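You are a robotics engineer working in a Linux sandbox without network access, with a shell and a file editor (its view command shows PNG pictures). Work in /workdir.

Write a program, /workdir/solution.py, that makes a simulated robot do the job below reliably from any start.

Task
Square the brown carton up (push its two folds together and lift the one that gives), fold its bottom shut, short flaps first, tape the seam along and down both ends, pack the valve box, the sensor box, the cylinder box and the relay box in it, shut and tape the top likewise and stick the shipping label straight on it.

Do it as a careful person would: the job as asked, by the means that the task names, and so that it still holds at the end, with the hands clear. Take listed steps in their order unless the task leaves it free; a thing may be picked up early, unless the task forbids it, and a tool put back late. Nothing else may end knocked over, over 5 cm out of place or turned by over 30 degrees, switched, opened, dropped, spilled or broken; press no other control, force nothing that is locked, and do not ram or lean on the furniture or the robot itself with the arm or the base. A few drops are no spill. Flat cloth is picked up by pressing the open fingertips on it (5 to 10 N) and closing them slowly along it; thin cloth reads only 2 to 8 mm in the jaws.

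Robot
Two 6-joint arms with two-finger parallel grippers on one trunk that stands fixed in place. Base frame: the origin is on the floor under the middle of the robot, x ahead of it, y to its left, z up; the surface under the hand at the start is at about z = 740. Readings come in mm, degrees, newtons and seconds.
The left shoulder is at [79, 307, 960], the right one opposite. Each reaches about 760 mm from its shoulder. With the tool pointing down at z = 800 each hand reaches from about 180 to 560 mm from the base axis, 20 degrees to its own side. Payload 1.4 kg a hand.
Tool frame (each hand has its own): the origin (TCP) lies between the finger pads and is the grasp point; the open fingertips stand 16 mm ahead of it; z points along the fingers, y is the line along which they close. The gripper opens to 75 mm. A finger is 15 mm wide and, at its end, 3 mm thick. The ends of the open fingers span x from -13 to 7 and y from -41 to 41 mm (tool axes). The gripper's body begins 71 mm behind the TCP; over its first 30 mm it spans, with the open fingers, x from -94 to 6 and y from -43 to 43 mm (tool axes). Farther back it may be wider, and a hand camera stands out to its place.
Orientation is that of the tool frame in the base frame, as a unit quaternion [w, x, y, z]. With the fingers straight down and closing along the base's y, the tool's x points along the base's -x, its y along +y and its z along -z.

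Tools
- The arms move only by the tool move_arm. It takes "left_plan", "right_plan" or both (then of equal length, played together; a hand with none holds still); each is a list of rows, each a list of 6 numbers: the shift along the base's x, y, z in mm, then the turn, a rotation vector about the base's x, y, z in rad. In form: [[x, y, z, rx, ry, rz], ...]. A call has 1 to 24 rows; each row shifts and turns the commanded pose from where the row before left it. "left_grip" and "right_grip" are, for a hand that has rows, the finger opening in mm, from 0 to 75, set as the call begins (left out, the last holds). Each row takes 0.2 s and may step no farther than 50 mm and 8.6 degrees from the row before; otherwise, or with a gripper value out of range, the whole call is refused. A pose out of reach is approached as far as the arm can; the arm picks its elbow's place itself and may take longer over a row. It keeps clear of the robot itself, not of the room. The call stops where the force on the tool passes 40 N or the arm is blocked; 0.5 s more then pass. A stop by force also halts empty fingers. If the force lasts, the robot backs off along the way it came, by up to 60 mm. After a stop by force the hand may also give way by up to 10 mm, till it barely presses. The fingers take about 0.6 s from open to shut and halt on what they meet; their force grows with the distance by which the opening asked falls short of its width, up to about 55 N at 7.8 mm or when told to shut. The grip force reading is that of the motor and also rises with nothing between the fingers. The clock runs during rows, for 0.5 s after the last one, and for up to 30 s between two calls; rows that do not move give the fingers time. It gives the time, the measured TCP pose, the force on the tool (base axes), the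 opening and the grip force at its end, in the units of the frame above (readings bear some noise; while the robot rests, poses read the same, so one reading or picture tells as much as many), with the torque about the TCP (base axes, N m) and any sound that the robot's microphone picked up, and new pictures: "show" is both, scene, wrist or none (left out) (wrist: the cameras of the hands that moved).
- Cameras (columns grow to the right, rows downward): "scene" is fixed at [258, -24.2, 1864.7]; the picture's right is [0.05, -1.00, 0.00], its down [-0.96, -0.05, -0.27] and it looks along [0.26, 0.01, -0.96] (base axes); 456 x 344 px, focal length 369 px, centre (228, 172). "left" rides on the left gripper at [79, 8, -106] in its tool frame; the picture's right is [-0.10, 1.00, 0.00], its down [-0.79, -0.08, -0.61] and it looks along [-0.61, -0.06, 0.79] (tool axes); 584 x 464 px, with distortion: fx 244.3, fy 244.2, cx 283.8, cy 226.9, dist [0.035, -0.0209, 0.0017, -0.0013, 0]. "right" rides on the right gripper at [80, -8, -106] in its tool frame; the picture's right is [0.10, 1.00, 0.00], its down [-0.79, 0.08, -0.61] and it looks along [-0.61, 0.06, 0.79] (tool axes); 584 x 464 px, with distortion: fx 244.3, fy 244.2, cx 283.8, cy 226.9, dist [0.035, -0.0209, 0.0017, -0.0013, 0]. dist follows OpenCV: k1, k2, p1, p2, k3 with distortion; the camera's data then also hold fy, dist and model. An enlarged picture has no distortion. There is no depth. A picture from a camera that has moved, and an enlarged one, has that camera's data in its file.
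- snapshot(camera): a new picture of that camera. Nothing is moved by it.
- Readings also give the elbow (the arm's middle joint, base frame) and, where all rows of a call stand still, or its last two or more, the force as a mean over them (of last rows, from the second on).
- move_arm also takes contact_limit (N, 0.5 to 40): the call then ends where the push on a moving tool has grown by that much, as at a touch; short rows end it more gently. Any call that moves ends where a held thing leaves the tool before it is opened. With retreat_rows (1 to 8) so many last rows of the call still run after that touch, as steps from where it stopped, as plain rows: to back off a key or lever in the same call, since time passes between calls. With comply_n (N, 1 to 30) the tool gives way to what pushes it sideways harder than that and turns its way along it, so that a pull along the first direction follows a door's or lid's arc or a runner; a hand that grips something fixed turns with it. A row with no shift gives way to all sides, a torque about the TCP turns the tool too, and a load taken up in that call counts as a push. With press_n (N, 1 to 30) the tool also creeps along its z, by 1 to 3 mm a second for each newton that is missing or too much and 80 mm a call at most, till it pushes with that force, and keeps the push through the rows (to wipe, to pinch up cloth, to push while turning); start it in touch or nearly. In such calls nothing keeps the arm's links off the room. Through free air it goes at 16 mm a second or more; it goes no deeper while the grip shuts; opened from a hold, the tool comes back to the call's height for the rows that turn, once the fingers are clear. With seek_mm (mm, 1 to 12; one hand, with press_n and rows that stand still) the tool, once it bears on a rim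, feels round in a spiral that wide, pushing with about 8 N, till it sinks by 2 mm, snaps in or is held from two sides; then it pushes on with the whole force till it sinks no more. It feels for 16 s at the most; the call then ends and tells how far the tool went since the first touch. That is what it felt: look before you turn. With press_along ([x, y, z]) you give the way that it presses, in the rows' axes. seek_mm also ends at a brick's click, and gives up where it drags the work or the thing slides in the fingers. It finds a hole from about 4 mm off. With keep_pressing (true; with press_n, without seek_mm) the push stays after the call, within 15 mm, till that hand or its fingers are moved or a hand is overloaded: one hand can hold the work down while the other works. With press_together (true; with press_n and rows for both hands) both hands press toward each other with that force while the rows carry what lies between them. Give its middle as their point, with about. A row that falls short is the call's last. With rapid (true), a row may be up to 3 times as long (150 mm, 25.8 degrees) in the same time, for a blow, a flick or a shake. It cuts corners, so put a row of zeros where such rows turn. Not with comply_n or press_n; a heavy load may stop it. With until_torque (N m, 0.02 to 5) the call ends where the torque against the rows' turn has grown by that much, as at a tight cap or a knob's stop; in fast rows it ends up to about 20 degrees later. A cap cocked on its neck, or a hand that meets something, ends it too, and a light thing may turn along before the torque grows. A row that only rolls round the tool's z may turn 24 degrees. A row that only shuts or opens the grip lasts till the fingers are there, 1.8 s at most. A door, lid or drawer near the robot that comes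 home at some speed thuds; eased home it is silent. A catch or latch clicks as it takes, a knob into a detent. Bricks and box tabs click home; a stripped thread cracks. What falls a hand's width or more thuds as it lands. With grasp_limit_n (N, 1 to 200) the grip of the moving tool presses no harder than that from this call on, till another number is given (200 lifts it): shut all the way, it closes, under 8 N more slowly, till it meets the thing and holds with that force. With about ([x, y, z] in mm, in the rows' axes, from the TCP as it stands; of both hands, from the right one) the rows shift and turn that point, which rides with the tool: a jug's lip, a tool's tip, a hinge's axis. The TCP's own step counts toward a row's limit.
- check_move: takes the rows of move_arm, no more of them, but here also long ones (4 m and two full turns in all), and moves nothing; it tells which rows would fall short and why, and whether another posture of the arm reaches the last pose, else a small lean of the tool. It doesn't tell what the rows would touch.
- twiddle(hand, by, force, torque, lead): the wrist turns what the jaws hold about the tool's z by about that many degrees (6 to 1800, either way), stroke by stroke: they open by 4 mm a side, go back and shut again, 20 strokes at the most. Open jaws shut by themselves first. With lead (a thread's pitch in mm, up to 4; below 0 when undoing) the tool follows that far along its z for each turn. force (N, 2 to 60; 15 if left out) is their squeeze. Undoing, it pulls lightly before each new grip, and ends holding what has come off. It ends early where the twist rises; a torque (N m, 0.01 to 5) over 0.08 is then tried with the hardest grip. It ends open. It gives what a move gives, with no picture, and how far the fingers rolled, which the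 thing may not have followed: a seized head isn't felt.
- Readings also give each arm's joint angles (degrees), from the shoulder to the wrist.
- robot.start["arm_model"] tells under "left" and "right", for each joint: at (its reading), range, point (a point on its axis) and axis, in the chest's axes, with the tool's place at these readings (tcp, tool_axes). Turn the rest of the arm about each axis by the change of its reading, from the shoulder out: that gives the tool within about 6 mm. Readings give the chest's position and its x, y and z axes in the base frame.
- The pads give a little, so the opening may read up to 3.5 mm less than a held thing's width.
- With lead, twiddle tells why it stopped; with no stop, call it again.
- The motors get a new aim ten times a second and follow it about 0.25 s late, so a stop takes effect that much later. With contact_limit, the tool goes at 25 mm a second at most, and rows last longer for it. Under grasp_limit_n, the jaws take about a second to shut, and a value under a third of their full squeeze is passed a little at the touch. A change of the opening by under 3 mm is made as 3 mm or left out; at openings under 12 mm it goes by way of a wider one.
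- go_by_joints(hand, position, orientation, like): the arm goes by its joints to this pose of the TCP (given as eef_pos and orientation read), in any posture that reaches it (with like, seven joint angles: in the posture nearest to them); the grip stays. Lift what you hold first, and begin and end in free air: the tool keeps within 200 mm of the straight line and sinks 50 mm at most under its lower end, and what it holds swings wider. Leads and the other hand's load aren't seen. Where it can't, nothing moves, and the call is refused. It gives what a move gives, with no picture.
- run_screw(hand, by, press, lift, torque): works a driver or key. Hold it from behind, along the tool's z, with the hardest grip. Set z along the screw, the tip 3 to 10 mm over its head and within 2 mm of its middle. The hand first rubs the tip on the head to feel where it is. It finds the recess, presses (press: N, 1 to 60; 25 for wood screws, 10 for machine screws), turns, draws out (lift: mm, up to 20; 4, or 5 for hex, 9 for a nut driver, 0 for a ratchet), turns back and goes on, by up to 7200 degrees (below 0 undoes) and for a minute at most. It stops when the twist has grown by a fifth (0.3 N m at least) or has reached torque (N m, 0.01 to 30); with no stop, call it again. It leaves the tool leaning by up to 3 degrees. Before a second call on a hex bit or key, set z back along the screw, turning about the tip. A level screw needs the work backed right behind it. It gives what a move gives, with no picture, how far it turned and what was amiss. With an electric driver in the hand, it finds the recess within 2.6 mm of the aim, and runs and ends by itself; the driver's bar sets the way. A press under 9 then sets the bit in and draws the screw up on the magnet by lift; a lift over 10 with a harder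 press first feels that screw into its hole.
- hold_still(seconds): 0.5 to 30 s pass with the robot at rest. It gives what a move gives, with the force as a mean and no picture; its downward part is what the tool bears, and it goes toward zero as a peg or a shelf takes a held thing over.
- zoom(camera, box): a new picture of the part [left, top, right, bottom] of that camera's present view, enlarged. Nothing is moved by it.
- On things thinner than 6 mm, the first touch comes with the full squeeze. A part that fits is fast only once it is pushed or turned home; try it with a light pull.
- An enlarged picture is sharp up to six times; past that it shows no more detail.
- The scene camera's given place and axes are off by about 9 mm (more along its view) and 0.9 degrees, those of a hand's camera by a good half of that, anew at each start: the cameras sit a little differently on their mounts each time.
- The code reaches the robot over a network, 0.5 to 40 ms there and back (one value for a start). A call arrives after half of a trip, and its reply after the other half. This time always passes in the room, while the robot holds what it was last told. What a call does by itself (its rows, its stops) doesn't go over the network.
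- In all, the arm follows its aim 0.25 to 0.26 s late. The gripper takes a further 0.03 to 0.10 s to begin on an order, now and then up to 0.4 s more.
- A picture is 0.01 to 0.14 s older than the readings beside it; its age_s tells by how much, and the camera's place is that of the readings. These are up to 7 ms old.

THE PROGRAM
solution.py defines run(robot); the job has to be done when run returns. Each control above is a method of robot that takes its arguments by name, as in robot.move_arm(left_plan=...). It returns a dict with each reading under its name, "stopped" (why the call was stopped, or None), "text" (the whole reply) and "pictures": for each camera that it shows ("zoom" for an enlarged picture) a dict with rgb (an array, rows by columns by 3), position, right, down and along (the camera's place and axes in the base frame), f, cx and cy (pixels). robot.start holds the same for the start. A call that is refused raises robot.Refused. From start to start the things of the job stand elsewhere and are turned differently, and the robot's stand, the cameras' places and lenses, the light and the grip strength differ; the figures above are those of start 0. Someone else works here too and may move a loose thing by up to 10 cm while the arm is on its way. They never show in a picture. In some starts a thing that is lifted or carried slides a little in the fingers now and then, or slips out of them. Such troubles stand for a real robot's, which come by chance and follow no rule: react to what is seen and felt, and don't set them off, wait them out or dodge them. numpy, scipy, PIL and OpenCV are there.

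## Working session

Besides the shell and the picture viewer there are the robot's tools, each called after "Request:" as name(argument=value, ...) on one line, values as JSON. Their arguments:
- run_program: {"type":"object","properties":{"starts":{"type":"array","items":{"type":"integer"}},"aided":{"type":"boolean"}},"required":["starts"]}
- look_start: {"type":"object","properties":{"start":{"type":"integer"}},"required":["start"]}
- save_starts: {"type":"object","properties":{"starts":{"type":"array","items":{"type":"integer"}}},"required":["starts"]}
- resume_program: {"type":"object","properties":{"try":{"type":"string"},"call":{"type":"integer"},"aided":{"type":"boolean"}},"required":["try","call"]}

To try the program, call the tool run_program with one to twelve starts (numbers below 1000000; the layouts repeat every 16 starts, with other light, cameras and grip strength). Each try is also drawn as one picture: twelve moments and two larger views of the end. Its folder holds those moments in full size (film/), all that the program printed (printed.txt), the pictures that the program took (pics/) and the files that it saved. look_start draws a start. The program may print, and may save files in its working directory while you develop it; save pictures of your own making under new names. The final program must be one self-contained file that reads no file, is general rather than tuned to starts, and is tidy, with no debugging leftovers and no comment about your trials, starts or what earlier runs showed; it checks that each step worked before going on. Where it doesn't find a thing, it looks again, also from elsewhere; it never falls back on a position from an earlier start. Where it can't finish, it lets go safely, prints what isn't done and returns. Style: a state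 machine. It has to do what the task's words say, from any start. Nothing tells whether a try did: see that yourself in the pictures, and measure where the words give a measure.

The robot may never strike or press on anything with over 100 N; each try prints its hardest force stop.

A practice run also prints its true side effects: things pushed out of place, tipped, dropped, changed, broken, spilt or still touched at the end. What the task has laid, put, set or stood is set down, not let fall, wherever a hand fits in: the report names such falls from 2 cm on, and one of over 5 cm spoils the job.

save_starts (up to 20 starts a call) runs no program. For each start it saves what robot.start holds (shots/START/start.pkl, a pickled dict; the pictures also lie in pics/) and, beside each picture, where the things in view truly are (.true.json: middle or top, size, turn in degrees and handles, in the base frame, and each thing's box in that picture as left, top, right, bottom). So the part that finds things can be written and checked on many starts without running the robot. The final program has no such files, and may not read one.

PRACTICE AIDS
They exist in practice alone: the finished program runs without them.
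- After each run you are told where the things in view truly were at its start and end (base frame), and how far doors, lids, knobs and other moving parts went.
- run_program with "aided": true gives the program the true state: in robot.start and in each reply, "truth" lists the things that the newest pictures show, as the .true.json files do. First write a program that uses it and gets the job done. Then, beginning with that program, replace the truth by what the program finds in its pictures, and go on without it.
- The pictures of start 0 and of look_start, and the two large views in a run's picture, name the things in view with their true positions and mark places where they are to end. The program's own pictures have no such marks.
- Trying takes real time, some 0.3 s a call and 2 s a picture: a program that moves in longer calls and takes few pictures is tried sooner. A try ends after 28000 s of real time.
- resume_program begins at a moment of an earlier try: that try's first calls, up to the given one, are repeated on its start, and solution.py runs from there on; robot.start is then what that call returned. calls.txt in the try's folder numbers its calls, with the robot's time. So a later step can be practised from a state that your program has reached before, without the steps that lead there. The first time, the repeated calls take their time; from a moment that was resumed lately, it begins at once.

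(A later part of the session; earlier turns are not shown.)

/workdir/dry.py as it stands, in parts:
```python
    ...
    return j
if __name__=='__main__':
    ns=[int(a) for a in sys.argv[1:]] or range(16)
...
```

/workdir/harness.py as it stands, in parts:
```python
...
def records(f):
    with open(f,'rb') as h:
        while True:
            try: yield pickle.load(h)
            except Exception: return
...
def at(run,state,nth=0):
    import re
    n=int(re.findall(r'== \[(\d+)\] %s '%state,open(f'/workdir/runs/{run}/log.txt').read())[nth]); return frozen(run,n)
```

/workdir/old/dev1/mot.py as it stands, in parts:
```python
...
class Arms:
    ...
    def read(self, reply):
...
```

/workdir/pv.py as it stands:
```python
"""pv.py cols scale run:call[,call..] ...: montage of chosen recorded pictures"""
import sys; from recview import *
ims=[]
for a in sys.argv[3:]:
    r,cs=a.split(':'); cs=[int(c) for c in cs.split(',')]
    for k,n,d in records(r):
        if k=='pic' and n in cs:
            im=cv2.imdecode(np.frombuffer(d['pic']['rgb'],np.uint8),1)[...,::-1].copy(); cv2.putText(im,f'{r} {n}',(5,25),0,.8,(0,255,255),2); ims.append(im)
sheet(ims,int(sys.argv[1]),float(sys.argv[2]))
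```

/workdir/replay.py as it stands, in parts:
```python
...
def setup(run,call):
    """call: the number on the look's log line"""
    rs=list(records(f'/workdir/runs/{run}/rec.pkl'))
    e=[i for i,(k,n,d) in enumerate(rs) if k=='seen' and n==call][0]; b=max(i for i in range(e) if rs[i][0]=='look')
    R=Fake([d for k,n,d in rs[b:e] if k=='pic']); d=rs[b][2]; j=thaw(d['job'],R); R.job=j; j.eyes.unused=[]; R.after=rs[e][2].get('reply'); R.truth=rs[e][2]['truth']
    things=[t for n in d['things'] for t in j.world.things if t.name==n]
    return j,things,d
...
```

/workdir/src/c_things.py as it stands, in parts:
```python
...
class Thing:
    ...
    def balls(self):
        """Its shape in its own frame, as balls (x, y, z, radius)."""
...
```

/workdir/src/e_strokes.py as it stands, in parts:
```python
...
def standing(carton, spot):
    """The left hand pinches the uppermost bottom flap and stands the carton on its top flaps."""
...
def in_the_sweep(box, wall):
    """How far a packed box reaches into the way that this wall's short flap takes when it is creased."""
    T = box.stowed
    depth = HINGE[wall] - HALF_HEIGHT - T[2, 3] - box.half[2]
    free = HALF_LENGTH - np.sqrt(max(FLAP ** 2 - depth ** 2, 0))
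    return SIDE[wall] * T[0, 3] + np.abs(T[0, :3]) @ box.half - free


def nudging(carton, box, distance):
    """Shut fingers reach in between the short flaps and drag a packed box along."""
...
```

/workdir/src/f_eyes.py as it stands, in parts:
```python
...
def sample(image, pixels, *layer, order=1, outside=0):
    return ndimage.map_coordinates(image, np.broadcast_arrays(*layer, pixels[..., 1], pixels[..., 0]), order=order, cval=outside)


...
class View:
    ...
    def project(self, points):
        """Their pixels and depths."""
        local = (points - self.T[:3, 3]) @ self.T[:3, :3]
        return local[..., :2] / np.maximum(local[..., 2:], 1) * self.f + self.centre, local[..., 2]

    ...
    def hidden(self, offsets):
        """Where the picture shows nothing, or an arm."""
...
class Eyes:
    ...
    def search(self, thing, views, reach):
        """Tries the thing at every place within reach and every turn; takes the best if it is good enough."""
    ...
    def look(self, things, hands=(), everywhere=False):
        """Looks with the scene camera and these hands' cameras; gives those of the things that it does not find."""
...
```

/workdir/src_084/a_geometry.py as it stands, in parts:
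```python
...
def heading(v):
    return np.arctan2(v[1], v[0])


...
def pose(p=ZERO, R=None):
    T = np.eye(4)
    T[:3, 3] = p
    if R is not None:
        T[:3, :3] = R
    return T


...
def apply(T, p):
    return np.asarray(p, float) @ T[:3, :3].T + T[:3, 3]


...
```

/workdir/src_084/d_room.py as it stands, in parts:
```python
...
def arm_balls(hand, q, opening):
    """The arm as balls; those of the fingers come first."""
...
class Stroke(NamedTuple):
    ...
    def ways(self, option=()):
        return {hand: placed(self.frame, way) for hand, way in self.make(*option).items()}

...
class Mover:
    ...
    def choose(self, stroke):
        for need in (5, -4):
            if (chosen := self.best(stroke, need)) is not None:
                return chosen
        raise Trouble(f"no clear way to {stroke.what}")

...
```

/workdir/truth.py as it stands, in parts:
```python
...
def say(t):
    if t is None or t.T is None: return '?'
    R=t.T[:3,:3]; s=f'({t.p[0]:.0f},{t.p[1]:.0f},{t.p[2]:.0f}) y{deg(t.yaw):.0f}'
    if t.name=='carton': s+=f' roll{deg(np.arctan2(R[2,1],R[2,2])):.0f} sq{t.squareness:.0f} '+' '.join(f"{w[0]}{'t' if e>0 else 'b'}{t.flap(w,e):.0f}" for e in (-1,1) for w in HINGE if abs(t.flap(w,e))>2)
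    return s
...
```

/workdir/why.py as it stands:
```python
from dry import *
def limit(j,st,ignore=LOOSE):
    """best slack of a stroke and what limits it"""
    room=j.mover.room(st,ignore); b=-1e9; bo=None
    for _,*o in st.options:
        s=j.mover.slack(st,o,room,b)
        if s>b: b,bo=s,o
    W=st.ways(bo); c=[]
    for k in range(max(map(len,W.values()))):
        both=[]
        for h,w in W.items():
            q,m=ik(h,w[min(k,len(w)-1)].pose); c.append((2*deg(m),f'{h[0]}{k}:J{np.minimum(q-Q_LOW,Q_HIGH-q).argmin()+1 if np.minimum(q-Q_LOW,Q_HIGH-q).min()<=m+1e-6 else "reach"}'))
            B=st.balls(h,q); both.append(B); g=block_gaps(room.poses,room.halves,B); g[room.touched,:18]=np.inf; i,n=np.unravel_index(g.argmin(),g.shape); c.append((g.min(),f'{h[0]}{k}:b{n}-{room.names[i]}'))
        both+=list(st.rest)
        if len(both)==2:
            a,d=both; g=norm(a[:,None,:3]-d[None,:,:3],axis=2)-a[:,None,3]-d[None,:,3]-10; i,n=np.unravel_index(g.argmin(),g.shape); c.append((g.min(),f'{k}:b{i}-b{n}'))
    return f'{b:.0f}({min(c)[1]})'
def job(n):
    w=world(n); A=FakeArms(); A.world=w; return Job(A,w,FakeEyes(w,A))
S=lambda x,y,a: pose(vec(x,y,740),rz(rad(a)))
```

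```bash
cd /workdir && for s in 4 6 13 14 7; do echo "-- $s"; grep -n "^      tape \|== .*\(check_tape\|\] tape\)\|^!!" runs/085_start$s/log.txt | cut -c1-60 | tr '\n' ' ' | sed 's/  */ /g' | cut -c1-900; echo; done; grep -A6 "check_tape" runs/085_start13/log.txt | grep look | cut -c1-100; grep -A6 "check_tape" runs/085_start4/log.txt | grep look | cut -c1-100; ls *.py
```

```text
-- 4
112:!! crease: the right arm cannot reach 177:== [191] tape t274 wall226 pics44 217:== [228] check_tape t349 wall318 pics52 225: tape scene 0.88 226: tape left 0.00 227: tape scene 0.88 234:== [247] tape t383 wall346 pics57 240:!! tape: the arm was stopped (stopped in row 4 (left han 255:== [272] tape t410 wall375 pics66 263:== [280] tape t420 wall382 pics68 270:!! tape: the arm was stopped (stopped in row 4 (left han 285:== [306] tape t449 wall410 pics77 293:== [314] tape t459 wall418 pics79 300:!! tape: the arm was stopped (stopped in row 4 (left han 311:!! tape: the arm was stopped (stopped in row 2 (right ha 320:== [346] tape t492 wall452 pics91 

-- 6
40:!! slide: the arm was stopped (stopped in row 11 (right h 168:== [175] tape t260 wall212 pics39 208:== [212] check_tape t335 wall308 pics47 216: tape scene 1.00 217: tape left 0.00 218: tape scene 1.00 226:== [232] tape t370 wall335 pics52 232:!! tape: the arm was stopped (stopped in row 4 (left han 255:== [269] tape t408 wall375 pics67 263:== [277] tape t419 wall383 pics69 270:!! tape: the arm was stopped (stopped in row 4 (left han 287:== [303] tape t447 wall412 pics78 295:== [311] tape t457 wall419 pics80 337:== [348] check_tape t530 wall516 pics88 345: tape scene 1.00 346: tape left 1.00 347: tape right 1.00 432:!! pack: the grip missed the cylinder box 458:!! pack: the grip missed the cylinder box 485:!! pack: the grip missed the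 cylinder box 510:!! pack: the grip missed the cylinder box 535:!! pack: the grip missed the cylinder box 562:!! pack: the grip missed the cylinder box 5

-- 13
30:!! slide: the arm was stopped (stopped in row 3 (left han 142:!! fold_long_flaps: a flap did not fold 190:== [210] tape t281 wall221 pics53 230:== [247] check_tape t356 wall315 pics61 238: tape scene 0.48 239: tape scene 0.48 246:== [266] tape t389 wall342 pics66 252:!! tape: the arm was stopped (stopped in row 4 (left han 267:== [291] tape t415 wall370 pics75 275:== [299] tape t425 wall377 pics77 282:!! tape: the arm was stopped (stopped in row 4 (left han 297:== [325] tape t452 wall403 pics86 

-- 14
138:== [143] tape t207 wall162 pics30 179:== [180] check_tape t282 wall249 pics38 187: tape scene 0.81 188: tape left 1.00 189: tape right 1.00 363:!! crease: no clear way to shift the valve box 372:!! crease: no clear way to shift the valve box 380:!! crease: no clear way to shift the valve box 388:!! crease: no clear way to shift the valve box 

-- 7
106:!! crease: the right arm cannot reach 124:!! fold_long_flaps: no clear way to fold the flaps 180:== [192] tape t259 wall219 pics49 217:== [229] check_tape t329 wall306 pics57 227: tape scene 0.00 228: tape scene 0.00 237:== [247] tape t370 wall347 pics62 243:!! tape: the arm was stopped (stopped in row 4 (left han 260:== [272] tape t397 wall378 pics71 270:== [280] tape t409 wall387 pics73 310:== [318] check_tape t486 wall485 pics81 318: tape scene 0.00 319: tape scene 0.00 328:== [337] tape t521 wall519 pics86 365:== [373] check_tape t588 wall614 pics94 373: tape scene 0.00 374: tape scene 0.00 383:== [392] tape t622 wall643 pics99 389:!! tape: the arm was stopped (stopped in row 4 (left han 412:== [429] tape t662 wall688 pics114 

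   [259] look lr cpu0.7 carton (458,-145,867) y130 roll180 sq88 lb99 rb93 fb90 bb89 err [4.4 3.9 0.2
   [263] look r cpu0.4 tape gun (575,-543,769) y30 err [ 3.8  4.8 -0.1] [ 0.  -0.1  1. ] 245/282;
   [240] look lr cpu0.7 carton (421,-201,867) y129 roll-180 sq87 lb89 rb93 fb90 bb90 err [-4.5 -3.2 
build.py
data.py
dry.py
e1.py
ed.py
facts.py
final.py
harness.py
lay.py
laymap.py
mont.py
pv.py
rect.py
recview.py
regress.py
replay.py
shape.py
solution.py
stub.py
surveytest.py
t.py
t1.py
t2.py
t3.py
topview.py
truth.py
viz.py
why.py
```

```bash
cd /workdir && grep -A8 "== .*check_tape" runs/085_start{7,6,14}/log.txt | grep look | cut -c1-60; ./py pv.py 4 0.55 085_start4:238,239,240 085_start13:257,258,259 085_start7:239,240,241 085_start6:222,223,224
```

```text
runs/085_start7/log.txt-   [330] look lr cpu0.7 carton (472,
runs/085_start7/log.txt-   [385] look lr cpu0.6 carton (474,
runs/085_start6/log.txt-   [224] look lr cpu0.7 carton (450,
runs/085_start6/log.txt-   [360] look lr cpu0.7 carton (440,
runs/085_start14/log.txt-   [192] look lr cpu0.8 carton (434
```

View /workdir/v/a.png

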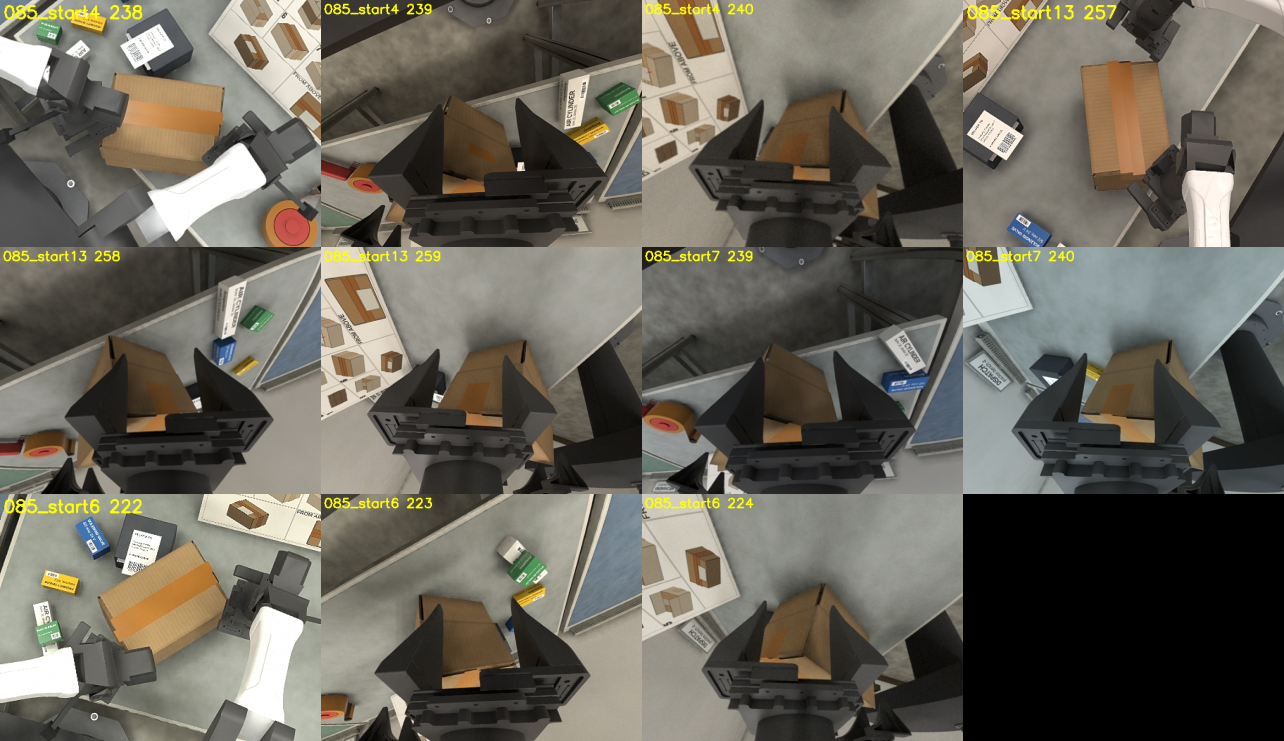

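```bash
cd /workdir && cat > ortho.py <<'E'
"""ortho.py run:call ...: the carton's top and ends, rectified, from a check_tape look"""
from replay import *
def faces(j):
    L=j.carton.lid(); out=[]
    for cam,f,n in (('right',lambda u,v:(-END+0*u,v,u-104),104),('scene',lambda u,v:(u-113,v,0*u),226),('left',lambda u,v:(END+0*u,v,-u),104)):
        V=j.eyes.latest[cam]; u,v=np.meshgrid(np.arange(n*1.),np.arange(-80.,80)); P=apply(L,np.stack(f(u,v),-1)); px=V.project(P)[0]
        im=sample(V.rgb.transpose(2,0,1),px[:,:,None],np.arange(3)); hid=sample(V.hidden(j.arms.offset)*1.,px,order=0)>0
        im=im/np.percentile(im[...,0],80)*200; im[hid&((u+v)%8==0)]=(0,0,255); out+=[im,np.zeros((160,3,3))]
    return np.clip(np.hstack(out),0,255).astype(np.uint8).copy()
if __name__=='__main__':
    ims=[]
    for a in sys.argv[1:]:
        r,c=a.split(':'); j,things,d=setup(r,int(c)); j.eyes.look(things,d['hands']); im=faces(j); cv2.putText(im,a,(110,14),0,.45,(0,0,0),1); ims.append(im)
    ims+=[0*ims[0]]*(-len(ims)%3)
    cv2.imwrite('v/a.png',np.vstack([np.hstack(ims[i:i+3]) for i in range(0,len(ims),3)])[...,::-1])
E
./py ortho.py 085_start4:240 085_start13:259 085_start7:241 085_start7:330 085_start7:385 085_start6:224 085_start6:360 085_start14:192; sed -n 196,216p runs/085_start4/log.txt | cut -c1-200 | sed 's/\. / /g; s/\.\]/]/g; s/  */ /g'
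```

```text
 [213] !move_arm: heard: rip, rip
 [213] tape t319 R lag[1 4 2] F[-1 1 -6] g21.8 roller goal[25 -0 13] true[21 1 12] 
 [214] approach t322 L lag[-3 -0 -2] F[ 0 -1 0] g29.9 
 reconsider tape gun 0.81 same 
 [218] look lr cpu6.6 carton (419,-202,867) y128 roll180 sq87 lb89 rb93 fb90 bb90 err [-3.3 -4.8 0.7] [-0.1 -0.2 -0.2] 352/369; tape gun (355,-115,1054) y-54 err [-2.2 -4.5 1.7] [ 0.8 0.9 -0.6] 1
 [219] !move_arm: heard: rip
 [219] tape t332 L lag[ 0 -1 2] F[ 0 -1 -17] g29.4 | (422,-197,866) y128 roll180 sq87 lb100 rb102 fb90 bb91
 [220] tape t332 R lag[1 3 2] F[-2 0 -6] g21.8 roller goal[32 -0 13] true[27 0 12] 
 [221] !move_arm: heard: rip
 [221] tape t334 R lag[0 9 2] F[-1 1 -6] g21.8 roller goal[61 -1 13] true[52 2 11] | (422,-197,866) y128 roll-180 sq87 lb100 rb102 fb90 bb91
 [222] !move_arm: heard: rip
 [222] tape t335 R lag[ 1 11 2] F[-1 1 -6] g21.8 roller goal[95 -5 13] true[83 3 12] 
 [223] !move_arm: heard: rip
 [223] tape t338 R lag[ 3 -3 9] F[-0 0 1] g21.8 roller goal[135 -7 -10] true[138 -10 -20] 
 [224] !move_arm: heard: snap, rip
 [224] tape t340 R lag[-0 5 0] F[ 2 -3 1] g21.8 roller goal[126 0 -66] true[125 -1 -68] | (424,-197,866) y129 roll180 sq87 lb100 rb102 fb90 bb91
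 [225] tape t343 R lag[ 1 -2 3] F[-2 -0 2] g21.8 roller goal[171 -0 -50] true[175 -4 -56] | (425,-197,866) y130 roll180 sq87 lb100 rb102 fb90 bb91
 [226] tape t345 L lag[-1 -1 5] F[ 0 -1 0] g29.9 | (425,-198,866) y130 roll180 sq87 lb100 rb102 fb90 bb91
 [227] tape t348 L lag[0 1 0] F[ 0 0 -1] g29.9 
 [228] !move_arm: heard: snap
 [228] tape t349 R lag[-1 -2 2] F[-2 -0 1] g21.8 roller goal[196 -0 45] true[201 -4 39] | (425,-198,866) y130 roll-180 sq87 lb100 rb102 fb90 bb91Traceback (most recent call last):
  File "/workdir/ortho.py", line 13, in <module>
    r,c=a.split(':'); j,things,d=setup(r,int(c)); j.eyes.look(things,d['hands']); im=faces(j); cv2.putText(im,a,(110,14),0,.45,(0,0,0),1); ims.append(im)
                                 ~~~~~^^^^^^^^^^
  File "/workdir/replay.py", line 15, in setup
    e=[i for i,(k,n,d) in enumerate(rs) if k=='seen' and n==call][0]; b=max(i for i in range(e) if rs[i][0]=='look')
      ~~~~~~~~~~~~~~~~~~~~~~~~~~~~~~~~~~~~~~~~~~~~~~~~~~~~~~~~~~~^^^
IndexError: list index out of range
```

View /workdir/v/a.png

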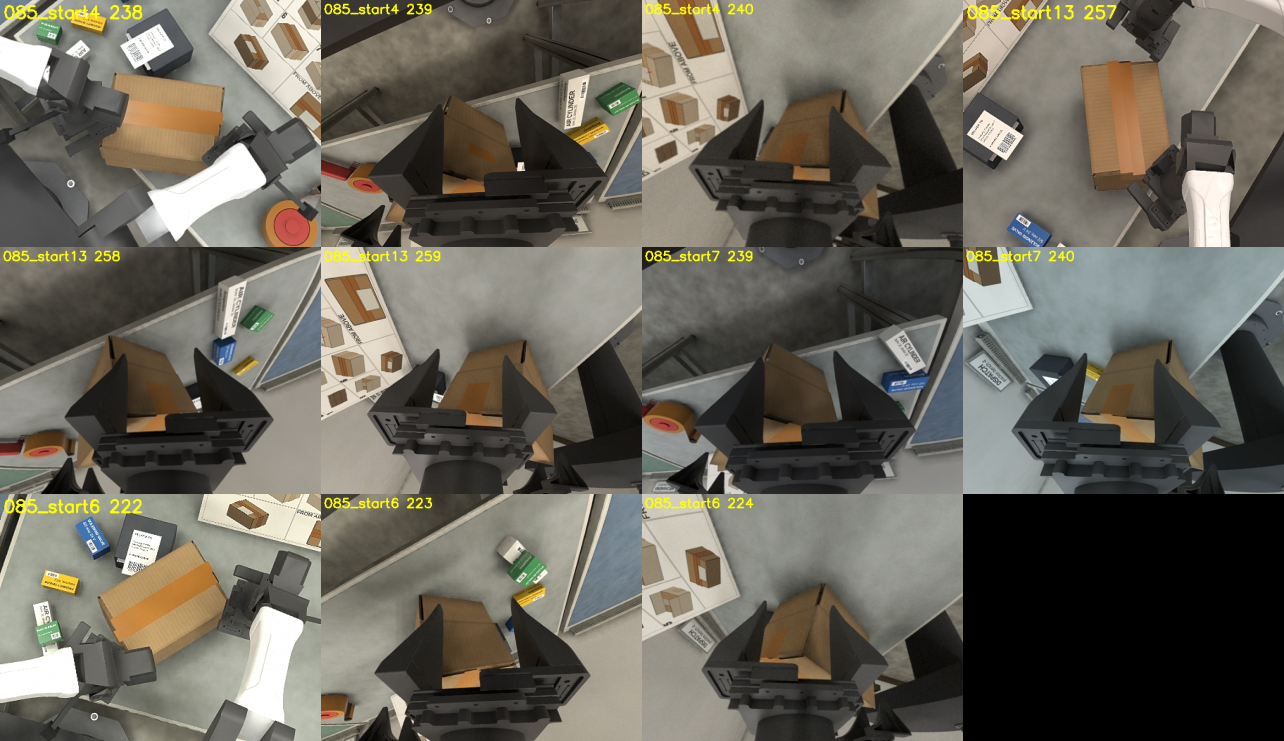

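```bash
cd /workdir && cat > tapes.py <<'E'
import re,glob,sys
for f in sorted(g for a in sys.argv[1:] for g in glob.glob(f'runs/{a}*/log.txt')):
    for sec in open(f).read().split('== ['):
        if '] tape ' in sec.split('\n')[0]:
            out=[]
            for l in sec.split('\n'):
                m=re.search(r'goal\[(.*?)\] true\[(.*?)\]',l)
                if m:
                    g,t=[[round(float(x)) for x in m[i].split()] for i in (1,2)]
                    if g[0]>75: out.append(f'{g[0]},{g[2]}>{t[0]},{t[1]},{t[2]}')
                if 'snap' in l: out.append('SNAP')
            if out: print(f[5:16],sec.split(']')[0],*out)
        if 'check_tape' in sec.split('\n')[0] and 'tape scene' in sec: print('      look',re.search(r'\[(\d+)\] look lr',sec)[1],*re.findall(r'tape (\w+ [\d.]+)',sec))
E
./py tapes.py 084 085
```

```text
084_start0/ 162 94,13>87,-3,11 133,-10>135,3,-23 126,-66>126,6,-69 SNAP 171,-50>197,-20,-57 196,45>221,-32,37
      look 212 scene 1.00 left 1.00 right 1.00
084_start0/ 471 SNAP 94,13>90,-3,12 132,-10>130,-3,-16 SNAP 126,-66>126,-6,-65 171,-50>168,3,-56 SNAP 196,45>192,-1,41
      look 521 scene 1.00 left 1.00 right 1.00
084_start10 154 94,12>90,-17,11 132,-10>131,-29,-14 126,-66>127,-28,-63 SNAP 171,-50>173,-25,-50 196,45>196,-24,46
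      look 205 scene 0.36 scene 0.36
084_start10 212 93,12>90,-14,12 131,-10>143,-14,-14 126,-66>126,-7,-59 SNAP 171,-50>179,-9,-48 196,45>203,-10,49
      look 262 scene 0.38 scene 0.38
084_start10 270 94,13>87,-13,12 133,-10>130,-28,-13 126,-66>127,-30,-63 SNAP 171,-50>171,-28,-49 196,45>196,-28,47
084_start11 200 95,12>87,-7,12 134,-10>140,-7,-23 126,-66>126,1,-69 SNAP 171,-50>175,-2,-56 196,45>201,-3,40
      look 252 scene 0.97 left 1.00 right 1.00
084_start11 502 SNAP 93,13>88,0,13 131,-10>139,-7,-20 SNAP 126,-66>125,4,-67 171,-50>174,0,-53 SNAP 196,45>201,-3,42
      look 553 gun 14 gun 0.05 scene 1.00 left 1.00 right 1.00
084_start5/ 163 94,13>88,0,12 133,-10>135,-8,-18 126,-66>124,-7,-64 SNAP 171,-50>174,-6,-51 196,45>199,-8,44
084_start7/ 162 94,13>80,0,9 134,-10>136,-9,-25 126,-66>126,4,-67 SNAP 171,-50>197,-29,-59 196,45>222,-43,41
084_start8/ 169 97,13>88,-13,10 135,-10>150,-22,-23 SNAP 126,-66>127,-10,-65 SNAP 171,-50>185,-22,-51 196,45>214,-29,42
      look 220 scene 1.00 left 0.00 scene 1.00
084_start8/ 228 97,12>87,-13,13 136,-10>150,-22,-22 126,-66>124,-11,-63 SNAP 171,-50>180,-16,-51 196,45>208,-21,43
085_start13 210 97,13>82,-2,13 138,-10>139,-12,-20 126,-66>125,-8,-64 SNAP 171,-50>167,-4,-52 196,45>197,-6,42
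      look 259 scene 0.48 scene 0.48
085_start14 143 93,13>88,-3,12 132,-10>137,-8,-20 126,-66>126,-3,-67 SNAP 171,-50>176,-5,-56 196,45>202,-5,41
      look 192 scene 0.81 left 1.00 right 1.00
085_start15 155 SNAP
085_start4/ 191 95,13>83,3,12 135,-10>138,-10,-20 SNAP 126,-66>125,-1,-68 171,-50>175,-4,-56 SNAP 196,45>201,-4,39
      look 240 scene 0.88 left 0.00 scene 0.88
085_start6/ 175 94,12>90,-2,11 131,-10>138,-7,-22 126,-66>126,-1,-66 SNAP 171,-50>190,-21,-53 196,45>216,-27,41
      look 224 scene 1.00 left 0.00 scene 1.00
085_start6/ 311 95,13>91,-2,12 134,-10>142,-8,-24 126,-66>126,-5,-68 171,-50>178,-9,-55 SNAP 196,45>202,-12,42
      look 360 scene 1.00 left 1.00 right 1.00
085_start7/ 192 95,13>86,0,12 134,-10>143,-5,-25 126,-66>125,5,-68 171,-50>181,1,-57 SNAP 196,45>204,-3,39
      look 240 scene 0.00 scene 0.00
085_start7/ 280 96,12>88,-1,13 134,-10>139,-8,-21 126,-66>126,-2,-64 SNAP 171,-50>176,-10,-54 196,45>206,-14,41
      look 330 scene 0.00 scene 0.00
085_start7/ 337 95,13>83,3,13 136,-10>139,-9,-20 126,-66>125,-3,-65 SNAP 171,-50>172,-2,-53 196,45>199,-5,44
      look 385 scene 0.00 scene 0.00
```

```bash
cd /workdir && ./py ortho.py 085_start4:240 085_start13:259 085_start7:240 085_start7:330 085_start7:385 085_start6:224 085_start6:360 085_start14:192 084_start10:205 084_start8:220 084_start11:252 084_start0:521
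```

```text
(no output)
```

View /workdir/v/a.png

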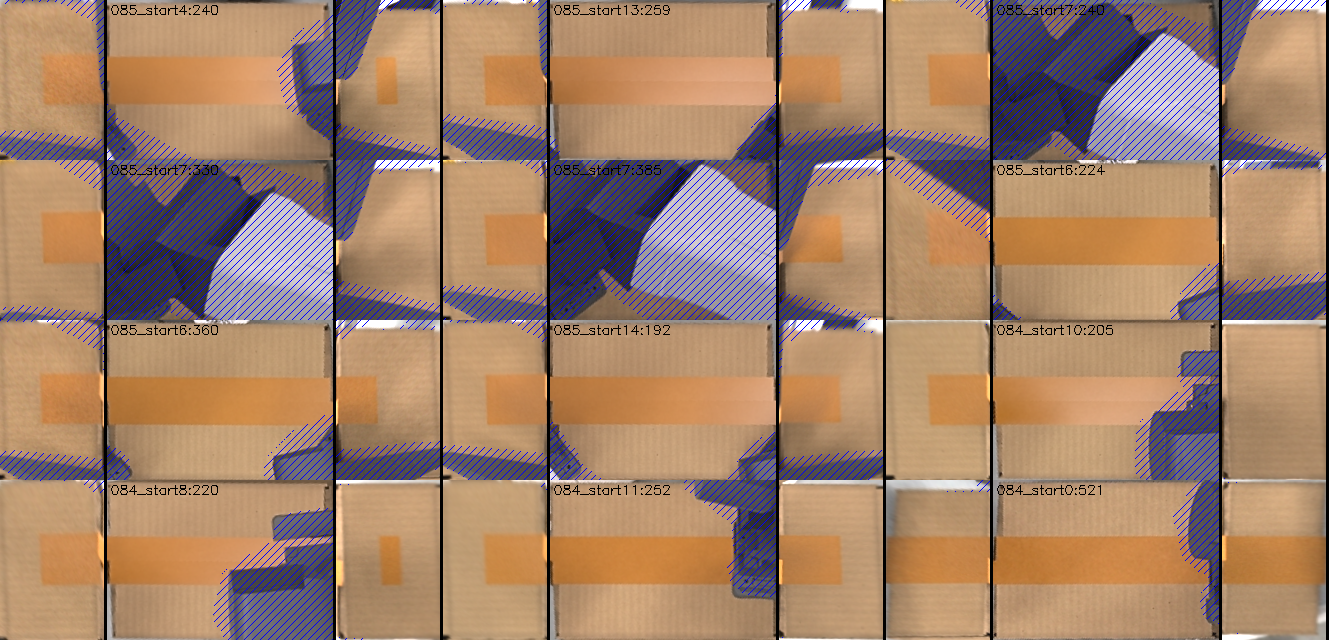

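```bash
cd /workdir && W=190 ./ctx 085_start13 13 0 2; echo; W=190 ./ctx 085_start7 4 0 1; echo; W=200 ./ctx 085_start12 6 0 1; echo; W=200 ./ctx 085_start6 5 22 1
```

```text
 [139] look lr cpu0.6 carton (446,-154,867) y127 roll-180 sq88 lb98 rb92 err [4.9 1.9 0.6] [0.1 0.2 0.1] 408/411;
 [140] approach t206 L lag[1 -1 12] F[-1 2 1] g0.0 R lag[-2 3 -2] F[1 2 -3] g0.0 
 [141] fold t207 L lag[-2 -3 6] F[-1 1 0] g0.0 R lag[-2 4 -1] F[1 2 -4] g0.0 | (439,-157,868) y127 roll179 sq88 lb99 rb96
 [142] push t208 L lag[-1 0 10] F[-3 -1 0] g0.0 R lag[-3 3 -3] F[4 4 -4] g0.0 N3.5 got15 lever60 | (437,-159,867) y128 roll179 sq87 lb99 rb96 fb7 bb12
 [143] push t209 L lag[-7 -7 6] F[-4 -3 -1] g0.0 R lag[-2 4 -2] F[4 4 -4] g0.0 N3.6 got21 lever61 | (437,-159,868) y128 roll179 sq87 lb99 rb96 fb7 bb16
 [144] push t210 L lag[-7 -7 5] F[-4 -3 -2] g0.0 R lag[-2 4 -2] F[4 4 -3] g0.0 N4.7 got25 lever60 | (435,-159,867) y128 roll180 sq88 lb99 rb96 fb9 bb19 ft3
 [145] push t210 L lag[-8 -8 3] F[-4 -4 -4] g0.0 R lag[-2 5 -2] F[5 5 -4] g0.0 N5.8 got28 lever60 | (435,-160,866) y128 roll180 sq88 lb99 rb96 fb9 bb20 ft3
 [146] push t211 L lag[-6 -6 3] F[-6 -4 -3] g0.0 R lag[-1 5 -2] F[6 6 -5] g0.0 N7.1 got33 lever60 | (434,-161,866) y127 roll180 sq88 lb99 rb96 fb11 bb24 ft2
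 [147] push t212 L lag[-2 -4 6] F[-6 -4 -4] g0.0 R lag[-1 5 -2] F[6 6 -5] g0.0 N8.2 got43 lever60 | (433,-161,866) y127 roll-180 sq89 lb99 rb96 fb12 bb37 ft2
 [148] push t213 L lag[20 11 10] F[-3 0 -4] g0.0 R lag[-1 4 -2] F[4 4 -4] g0.0 N8.8 got68 lever77 | (437,-158,866) y127 roll-180 sq89 lb99 rb96 fb8 bb69 bt4
 [149] push t214 L lag[32 -11 46] F[0 0 -1] g0.0 R lag[-1 5 -5] F[2 2 -4] g0.0 N7.9 got113 lever78 | (441,-155,871) y127 roll-177 sq89 lb99 rb96 bb28
 [150] fold t215 L lag[4 -1 4] F[0 1 1] g0.0 R lag[1 4 -2] F[1 2 -2] g0.0 
 [151] fold t218 L lag[1 2 -2] F[0 0 0] g0.0 R lag[-2 5 -5] F[1 2 -4] g0.0 | (441,-147,866) y121 roll180 sq88 lb99 rb96 bb27
!! fold_long_flaps: a flap did not fold

 [110] grip t166 R lag[-1 -2 -5] F[0 0 -2] g6.7 | (459,-88,866) y107 roll-180 sq88 lb100 rb172
 [111] crease t168 R lag[2 -7 -5] F[1 -1 -2] g6.5 | (471,-134,866) y125 roll180 sq91 lb100 rb172
 [112] grip t169 R lag[1 -7 -4] F[1 -1 -2] g60.5 | (473,-140,866) y127 roll-180 sq91 lb100 rb132
 [112] crease t169 R lag[1 -7 -4] F[1 -1 -2] g60.5 
!! crease: the right arm cannot reach

 [47] park t105 L lag[0 0 1] F[0 0 1] g0.0 R lag[-1 0 1] F[0 0 -1] g0.0 | (374,-268,818) y92 roll90 sq92 
 [48] look cpu0.2 carton (380,-267,818) y92 roll90 sq95 err [5.9 1.7 -0.3] [0.2 0 -0.7] 148/148;
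== [48] square t105 wall96 pics13
== [48] stand t105 wall96 pics13
 [49] !move_arm: left hand out of reach, approached as far as the arm can: row 19 (row 19: the arm would meet the other arm; short by 27.0 mm and 4.0 degrees)
 [49] approach t110 L lag[0 0 0] F[0 0 0] g0.0 | (374,-268,819) y92 roll90 sq92 
!! stand: the arm was stopped (out of reach)

 [31] take t59 R lag[2 2 1] F[0 0 0] g71.5 
 [32] grip t61 R lag[2 3 2] F[0 0 1] g39.5 
 [33] take t62 R lag[-1 0 1] F[0 0 1] g39.5 
 [34] !move_arm: stopped in row 11 (right hand): the held thing left the tool; the commanded pose is now the measured one
 [34] set_down t66 R lag[0 0 0] F[0 0 -1] g0.0 
!! slide: the arm was stopped (stopped in row 11 (right hand): the held thing left the tool; the commanded pose is now the measured one)
 [35] back_off t67 L lag[1 -1 1] F[0 0 2] g53.7 R lag[0 0 0] F[0 0 0] g0.0 
 [36] let_go t68 R lag[0 0 0] F[0 0 0] g30.0 
 [37] back_off t69 R lag[1 1 1] F[0 0 1] g30.0 
 refuted relay box 4/38
 search relay box 0.29 None
 [41] look lr cpu1.2 carton (418,-385,746) y90 roll90 sq2 err [-1.9 -5.2 0.2] [-0.3 0.1 -0.5] 418/440;
 [42] park t76 L lag[0 0 3] F[0 0 2] g53.7 R lag[1 0 0] F[0 0 -1] g30.0 
 search relay box 0.09 None
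 reconsider relay box 0.81 same [25 20 17]
 [43] look cpu0.7 tape gun (465,-702,769) y10 err [-4.1 -5.9 0] [0 0 -0.1] 183/183; valve box (597,34,758) y45 err [2.6 -3.6 0] [0 0 -0.6] 52/52; sensor box (475,79,754) y89 err [3.5 -1.2 0] [0 -0.1 -
 [44] park t78 L lag[-2 -1 -1] F[0 0 -1] g53.7 
 [45] look cpu0.2 carton (418,-385,746) y90 roll90 sq2 err [-2 -5 -0.1] [0.1 -0.2 -0.4] 367/367;
== [45] slide t78 wall77 pics13
 [46] approach t80 R lag[3 -1 4] F[0 0 1] g30.0 
 [47] approach t81 R lag[3 -2 5] F[-1 0 3] g75.0 
 [50] look r cpu0.4 carton (418,-384,746) y90 roll90 sq2 err [-1.7 -4.4 -0.2] [0.1 0.2 -0.4] 260/260;
 [51] slide t87 R lag[-1 -3 -1] F[0 -1 1] g75.0 | (387,-331,746) y92 roll90 sq2 
 [52] park t90 R lag[-1 1 -1] F[0 0 0] g75.0 
 [53] look cpu0.2 carton (385,-336,746) y92 roll90 sq2 err [-1.7 -4.5 0.3] [0.2 -0.4 -0.3] 365/365;
== [53] slide t90 wall87 pics16
== [53] square t90 wall87 pics16
 [54] approach t93 L lag[-4 -4 -3] F[1 -3 -2] g0.0 R lag[0 1 -1] F[0 0 0] g19.0 
```

```bash
cd /workdir && grep "packed\|== .*pack" runs/085_start14/log.txt | cut -c1-120; cat > t2.py <<'E'
from harness import *
from why import limit
j=at('085_start14','crease',3); c=j.carton; print(say(c))
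for b in j.packed: print(b.name,b.stowed[:3,3].round(),deg(heading(b.stowed[:3,0])).round(),[round(in_the_sweep(b,w)) for w in SHORT])
b=j.packed[0]; print(limit(j,nudging(c,b,10),()))
E
./py t2.py
```

```text
== [214] pack t331 wall294 pics53
== [226] pack t352 wall308 pics55
      packed valve box True [  2.  12. -78.] true [  3.  11. -74.] y-1 tilt1
== [250] pack t385 wall336 pics63
== [261] pack t402 wall349 pics65
      packed valve box True [  2.  50. -78.] true [  4.  46. -76.] y-0 tilt2
      packed sensor box True [  1. -47. -82.] true [  4. -48. -80.] y-0 tilt2
== [280] pack t430 wall371 pics71
      packed valve box True [  4.  52. -78.] true [  3.  48. -80.] y1 tilt0
      packed sensor box True [  1. -47. -82.] true [  4. -53. -84.] y2 tilt0
      packed cylinder box True [-13.  -2. -80.] true [-14.  -6. -81.] y1 tilt0
== [299] pack t459 wall396 pics77
== [311] pack t478 wall410 pics79
      packed valve box True [  4.  54. -78.] true [  3.  48. -80.] y1 tilt0
      packed sensor box False [  1. -47. -82.] true [  5. -50. -84.] y2 tilt0
      packed cylinder box True [-13.   0. -80.] true [-13.  -5. -82.] y1 tilt0
      packed relay box True [  5. -40. -51.] true [  4. -48. -53.] y0 tilt0
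== [330] pack t504 wall431 pics85
      packed valve box True [-14.  50. -78.] true [  5.  48. -80.] y1 tilt0
      packed sensor box False [  1. -47. -82.] true [  7. -50. -84.] y3 tilt0
      packed cylinder box True [  3.  -2. -80.] true [  6.  -5. -82.] y1 tilt0
      packed relay box True [  5. -46. -51.] true [  5. -48. -53.] y-0 tilt0
(427,-233,793) y110 roll0 sq88 lb92 rb97 fb91 bb90 lt94 rt58
valve box [  4.  54. -78.] 179.0 [-10, -19]
sensor box [  1. -47. -82.] 180.0 [-27, -28]
cylinder box [-13.   0. -80.] 0.0 [-13, 14]
relay box [  5. -40. -51.] 180.0 [-10, -19]
-40(r9:J4)
```

```bash
cd /workdir && cat viz.py | head -30; cat > t2.py <<'E'
from replay import *
rs=list(records('runs/085_start12/rec.pkl'))
j=at('085_start12','stand'); st=standing(j.carton,j.standing_spot); o=j.mover.choose(st); print(o); W=st.ways(o)['left']
for T in W[:3]:
    B=arm_balls('left',ik('left',T.pose)[0],0); R=j.mover.balls('right'); g=norm(B[:,None,:3]-R[None,:,:3],axis=2)-B[:,None,3]-R[None,:,3]; i,k=np.unravel_index(g.argmin(),g.shape); print(T.pose[:3,3].round(),g.min().round(),i,k,B[i].round(),R[k].round())
E
./py t2.py; sed -n 49,51p runs/085_start12/calls.txt | cut -c1-300; grep "out of reach, app" runs/085_start12/log.txt | cut -c60-
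```

```text
import sys; sys.path.insert(0,'/workdir/src')
from f_eyes import *
COL=dict(brown=(150,100,50),orange=(255,130,0),yellow=(255,255,0),red=(255,0,0),green=(0,220,0),blue=(0,80,255))
def classes(v):
    M=dict(zip(COLOURS,v.maps)); im=np.repeat((100+100*M['white'])[...,None],3,2); im[M['dark']>0]=20
    for c,k in COL.items(): im[M[c]>.9]=k
    return im.clip(0,255).astype(np.uint8)[...,::-1]
def overlay(e,v,k=2):
    im=(v.rgb*150).clip(0,255).astype(np.uint8)[...,::-1]; h=v.hidden(e.arms.offset); im=cv2.resize(im,None,fx=k,fy=k)
    cv2.drawContours(im,[c*k for c in cv2.findContours(np.uint8(h),cv2.RETR_LIST,1)[0]],-1,(255,0,255),1)
    for t,rim in v.outlines(e.world.known(),h).items():
        if not len(rim.part): continue
        m=v.misses(rim,3*np.hypot(.8,.8*rim.scale))
        for p,x in zip(rim.pixel,m): cv2.circle(im,tuple(np.int32((p+.5)*k)),2,(0,0,255) if np.isnan(x) else (0,255,0),-1)
    return im
[15, 45, 15]
[ 222. -250.  910.] 26.0 23 42 [ 120. -253.  967.   15.] [  65. -308.  989.   40.]
[ 270. -249.  897.] 62.0 31 42 [ 126. -182. 1002.   38.] [  65. -308.  989.   40.]
[ 297. -245.  967.] 73.0 22 42 [ 181. -257.  968.   15.] [  65. -308.  989.   40.]
49 109.6 s move_arm
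50 110.3 s move_arm
51 111.7 s move_arm
r as the arm can: row 19 (row 19: the arm would meet the other arm; short by 27.0 mm and 4.0 degrees)
r as the arm can: row 18 (row 18: the arm would meet the other arm; short by 9.0 mm and 1.0 degrees)
r as the arm can: row 22 (row 22: the arm would meet the other arm; short by 13.0 mm and 2.0 degrees)
r as the arm can: row 18 (row 18: the arm would meet the other arm; short by 22.0 mm and 2.0 degrees)
```

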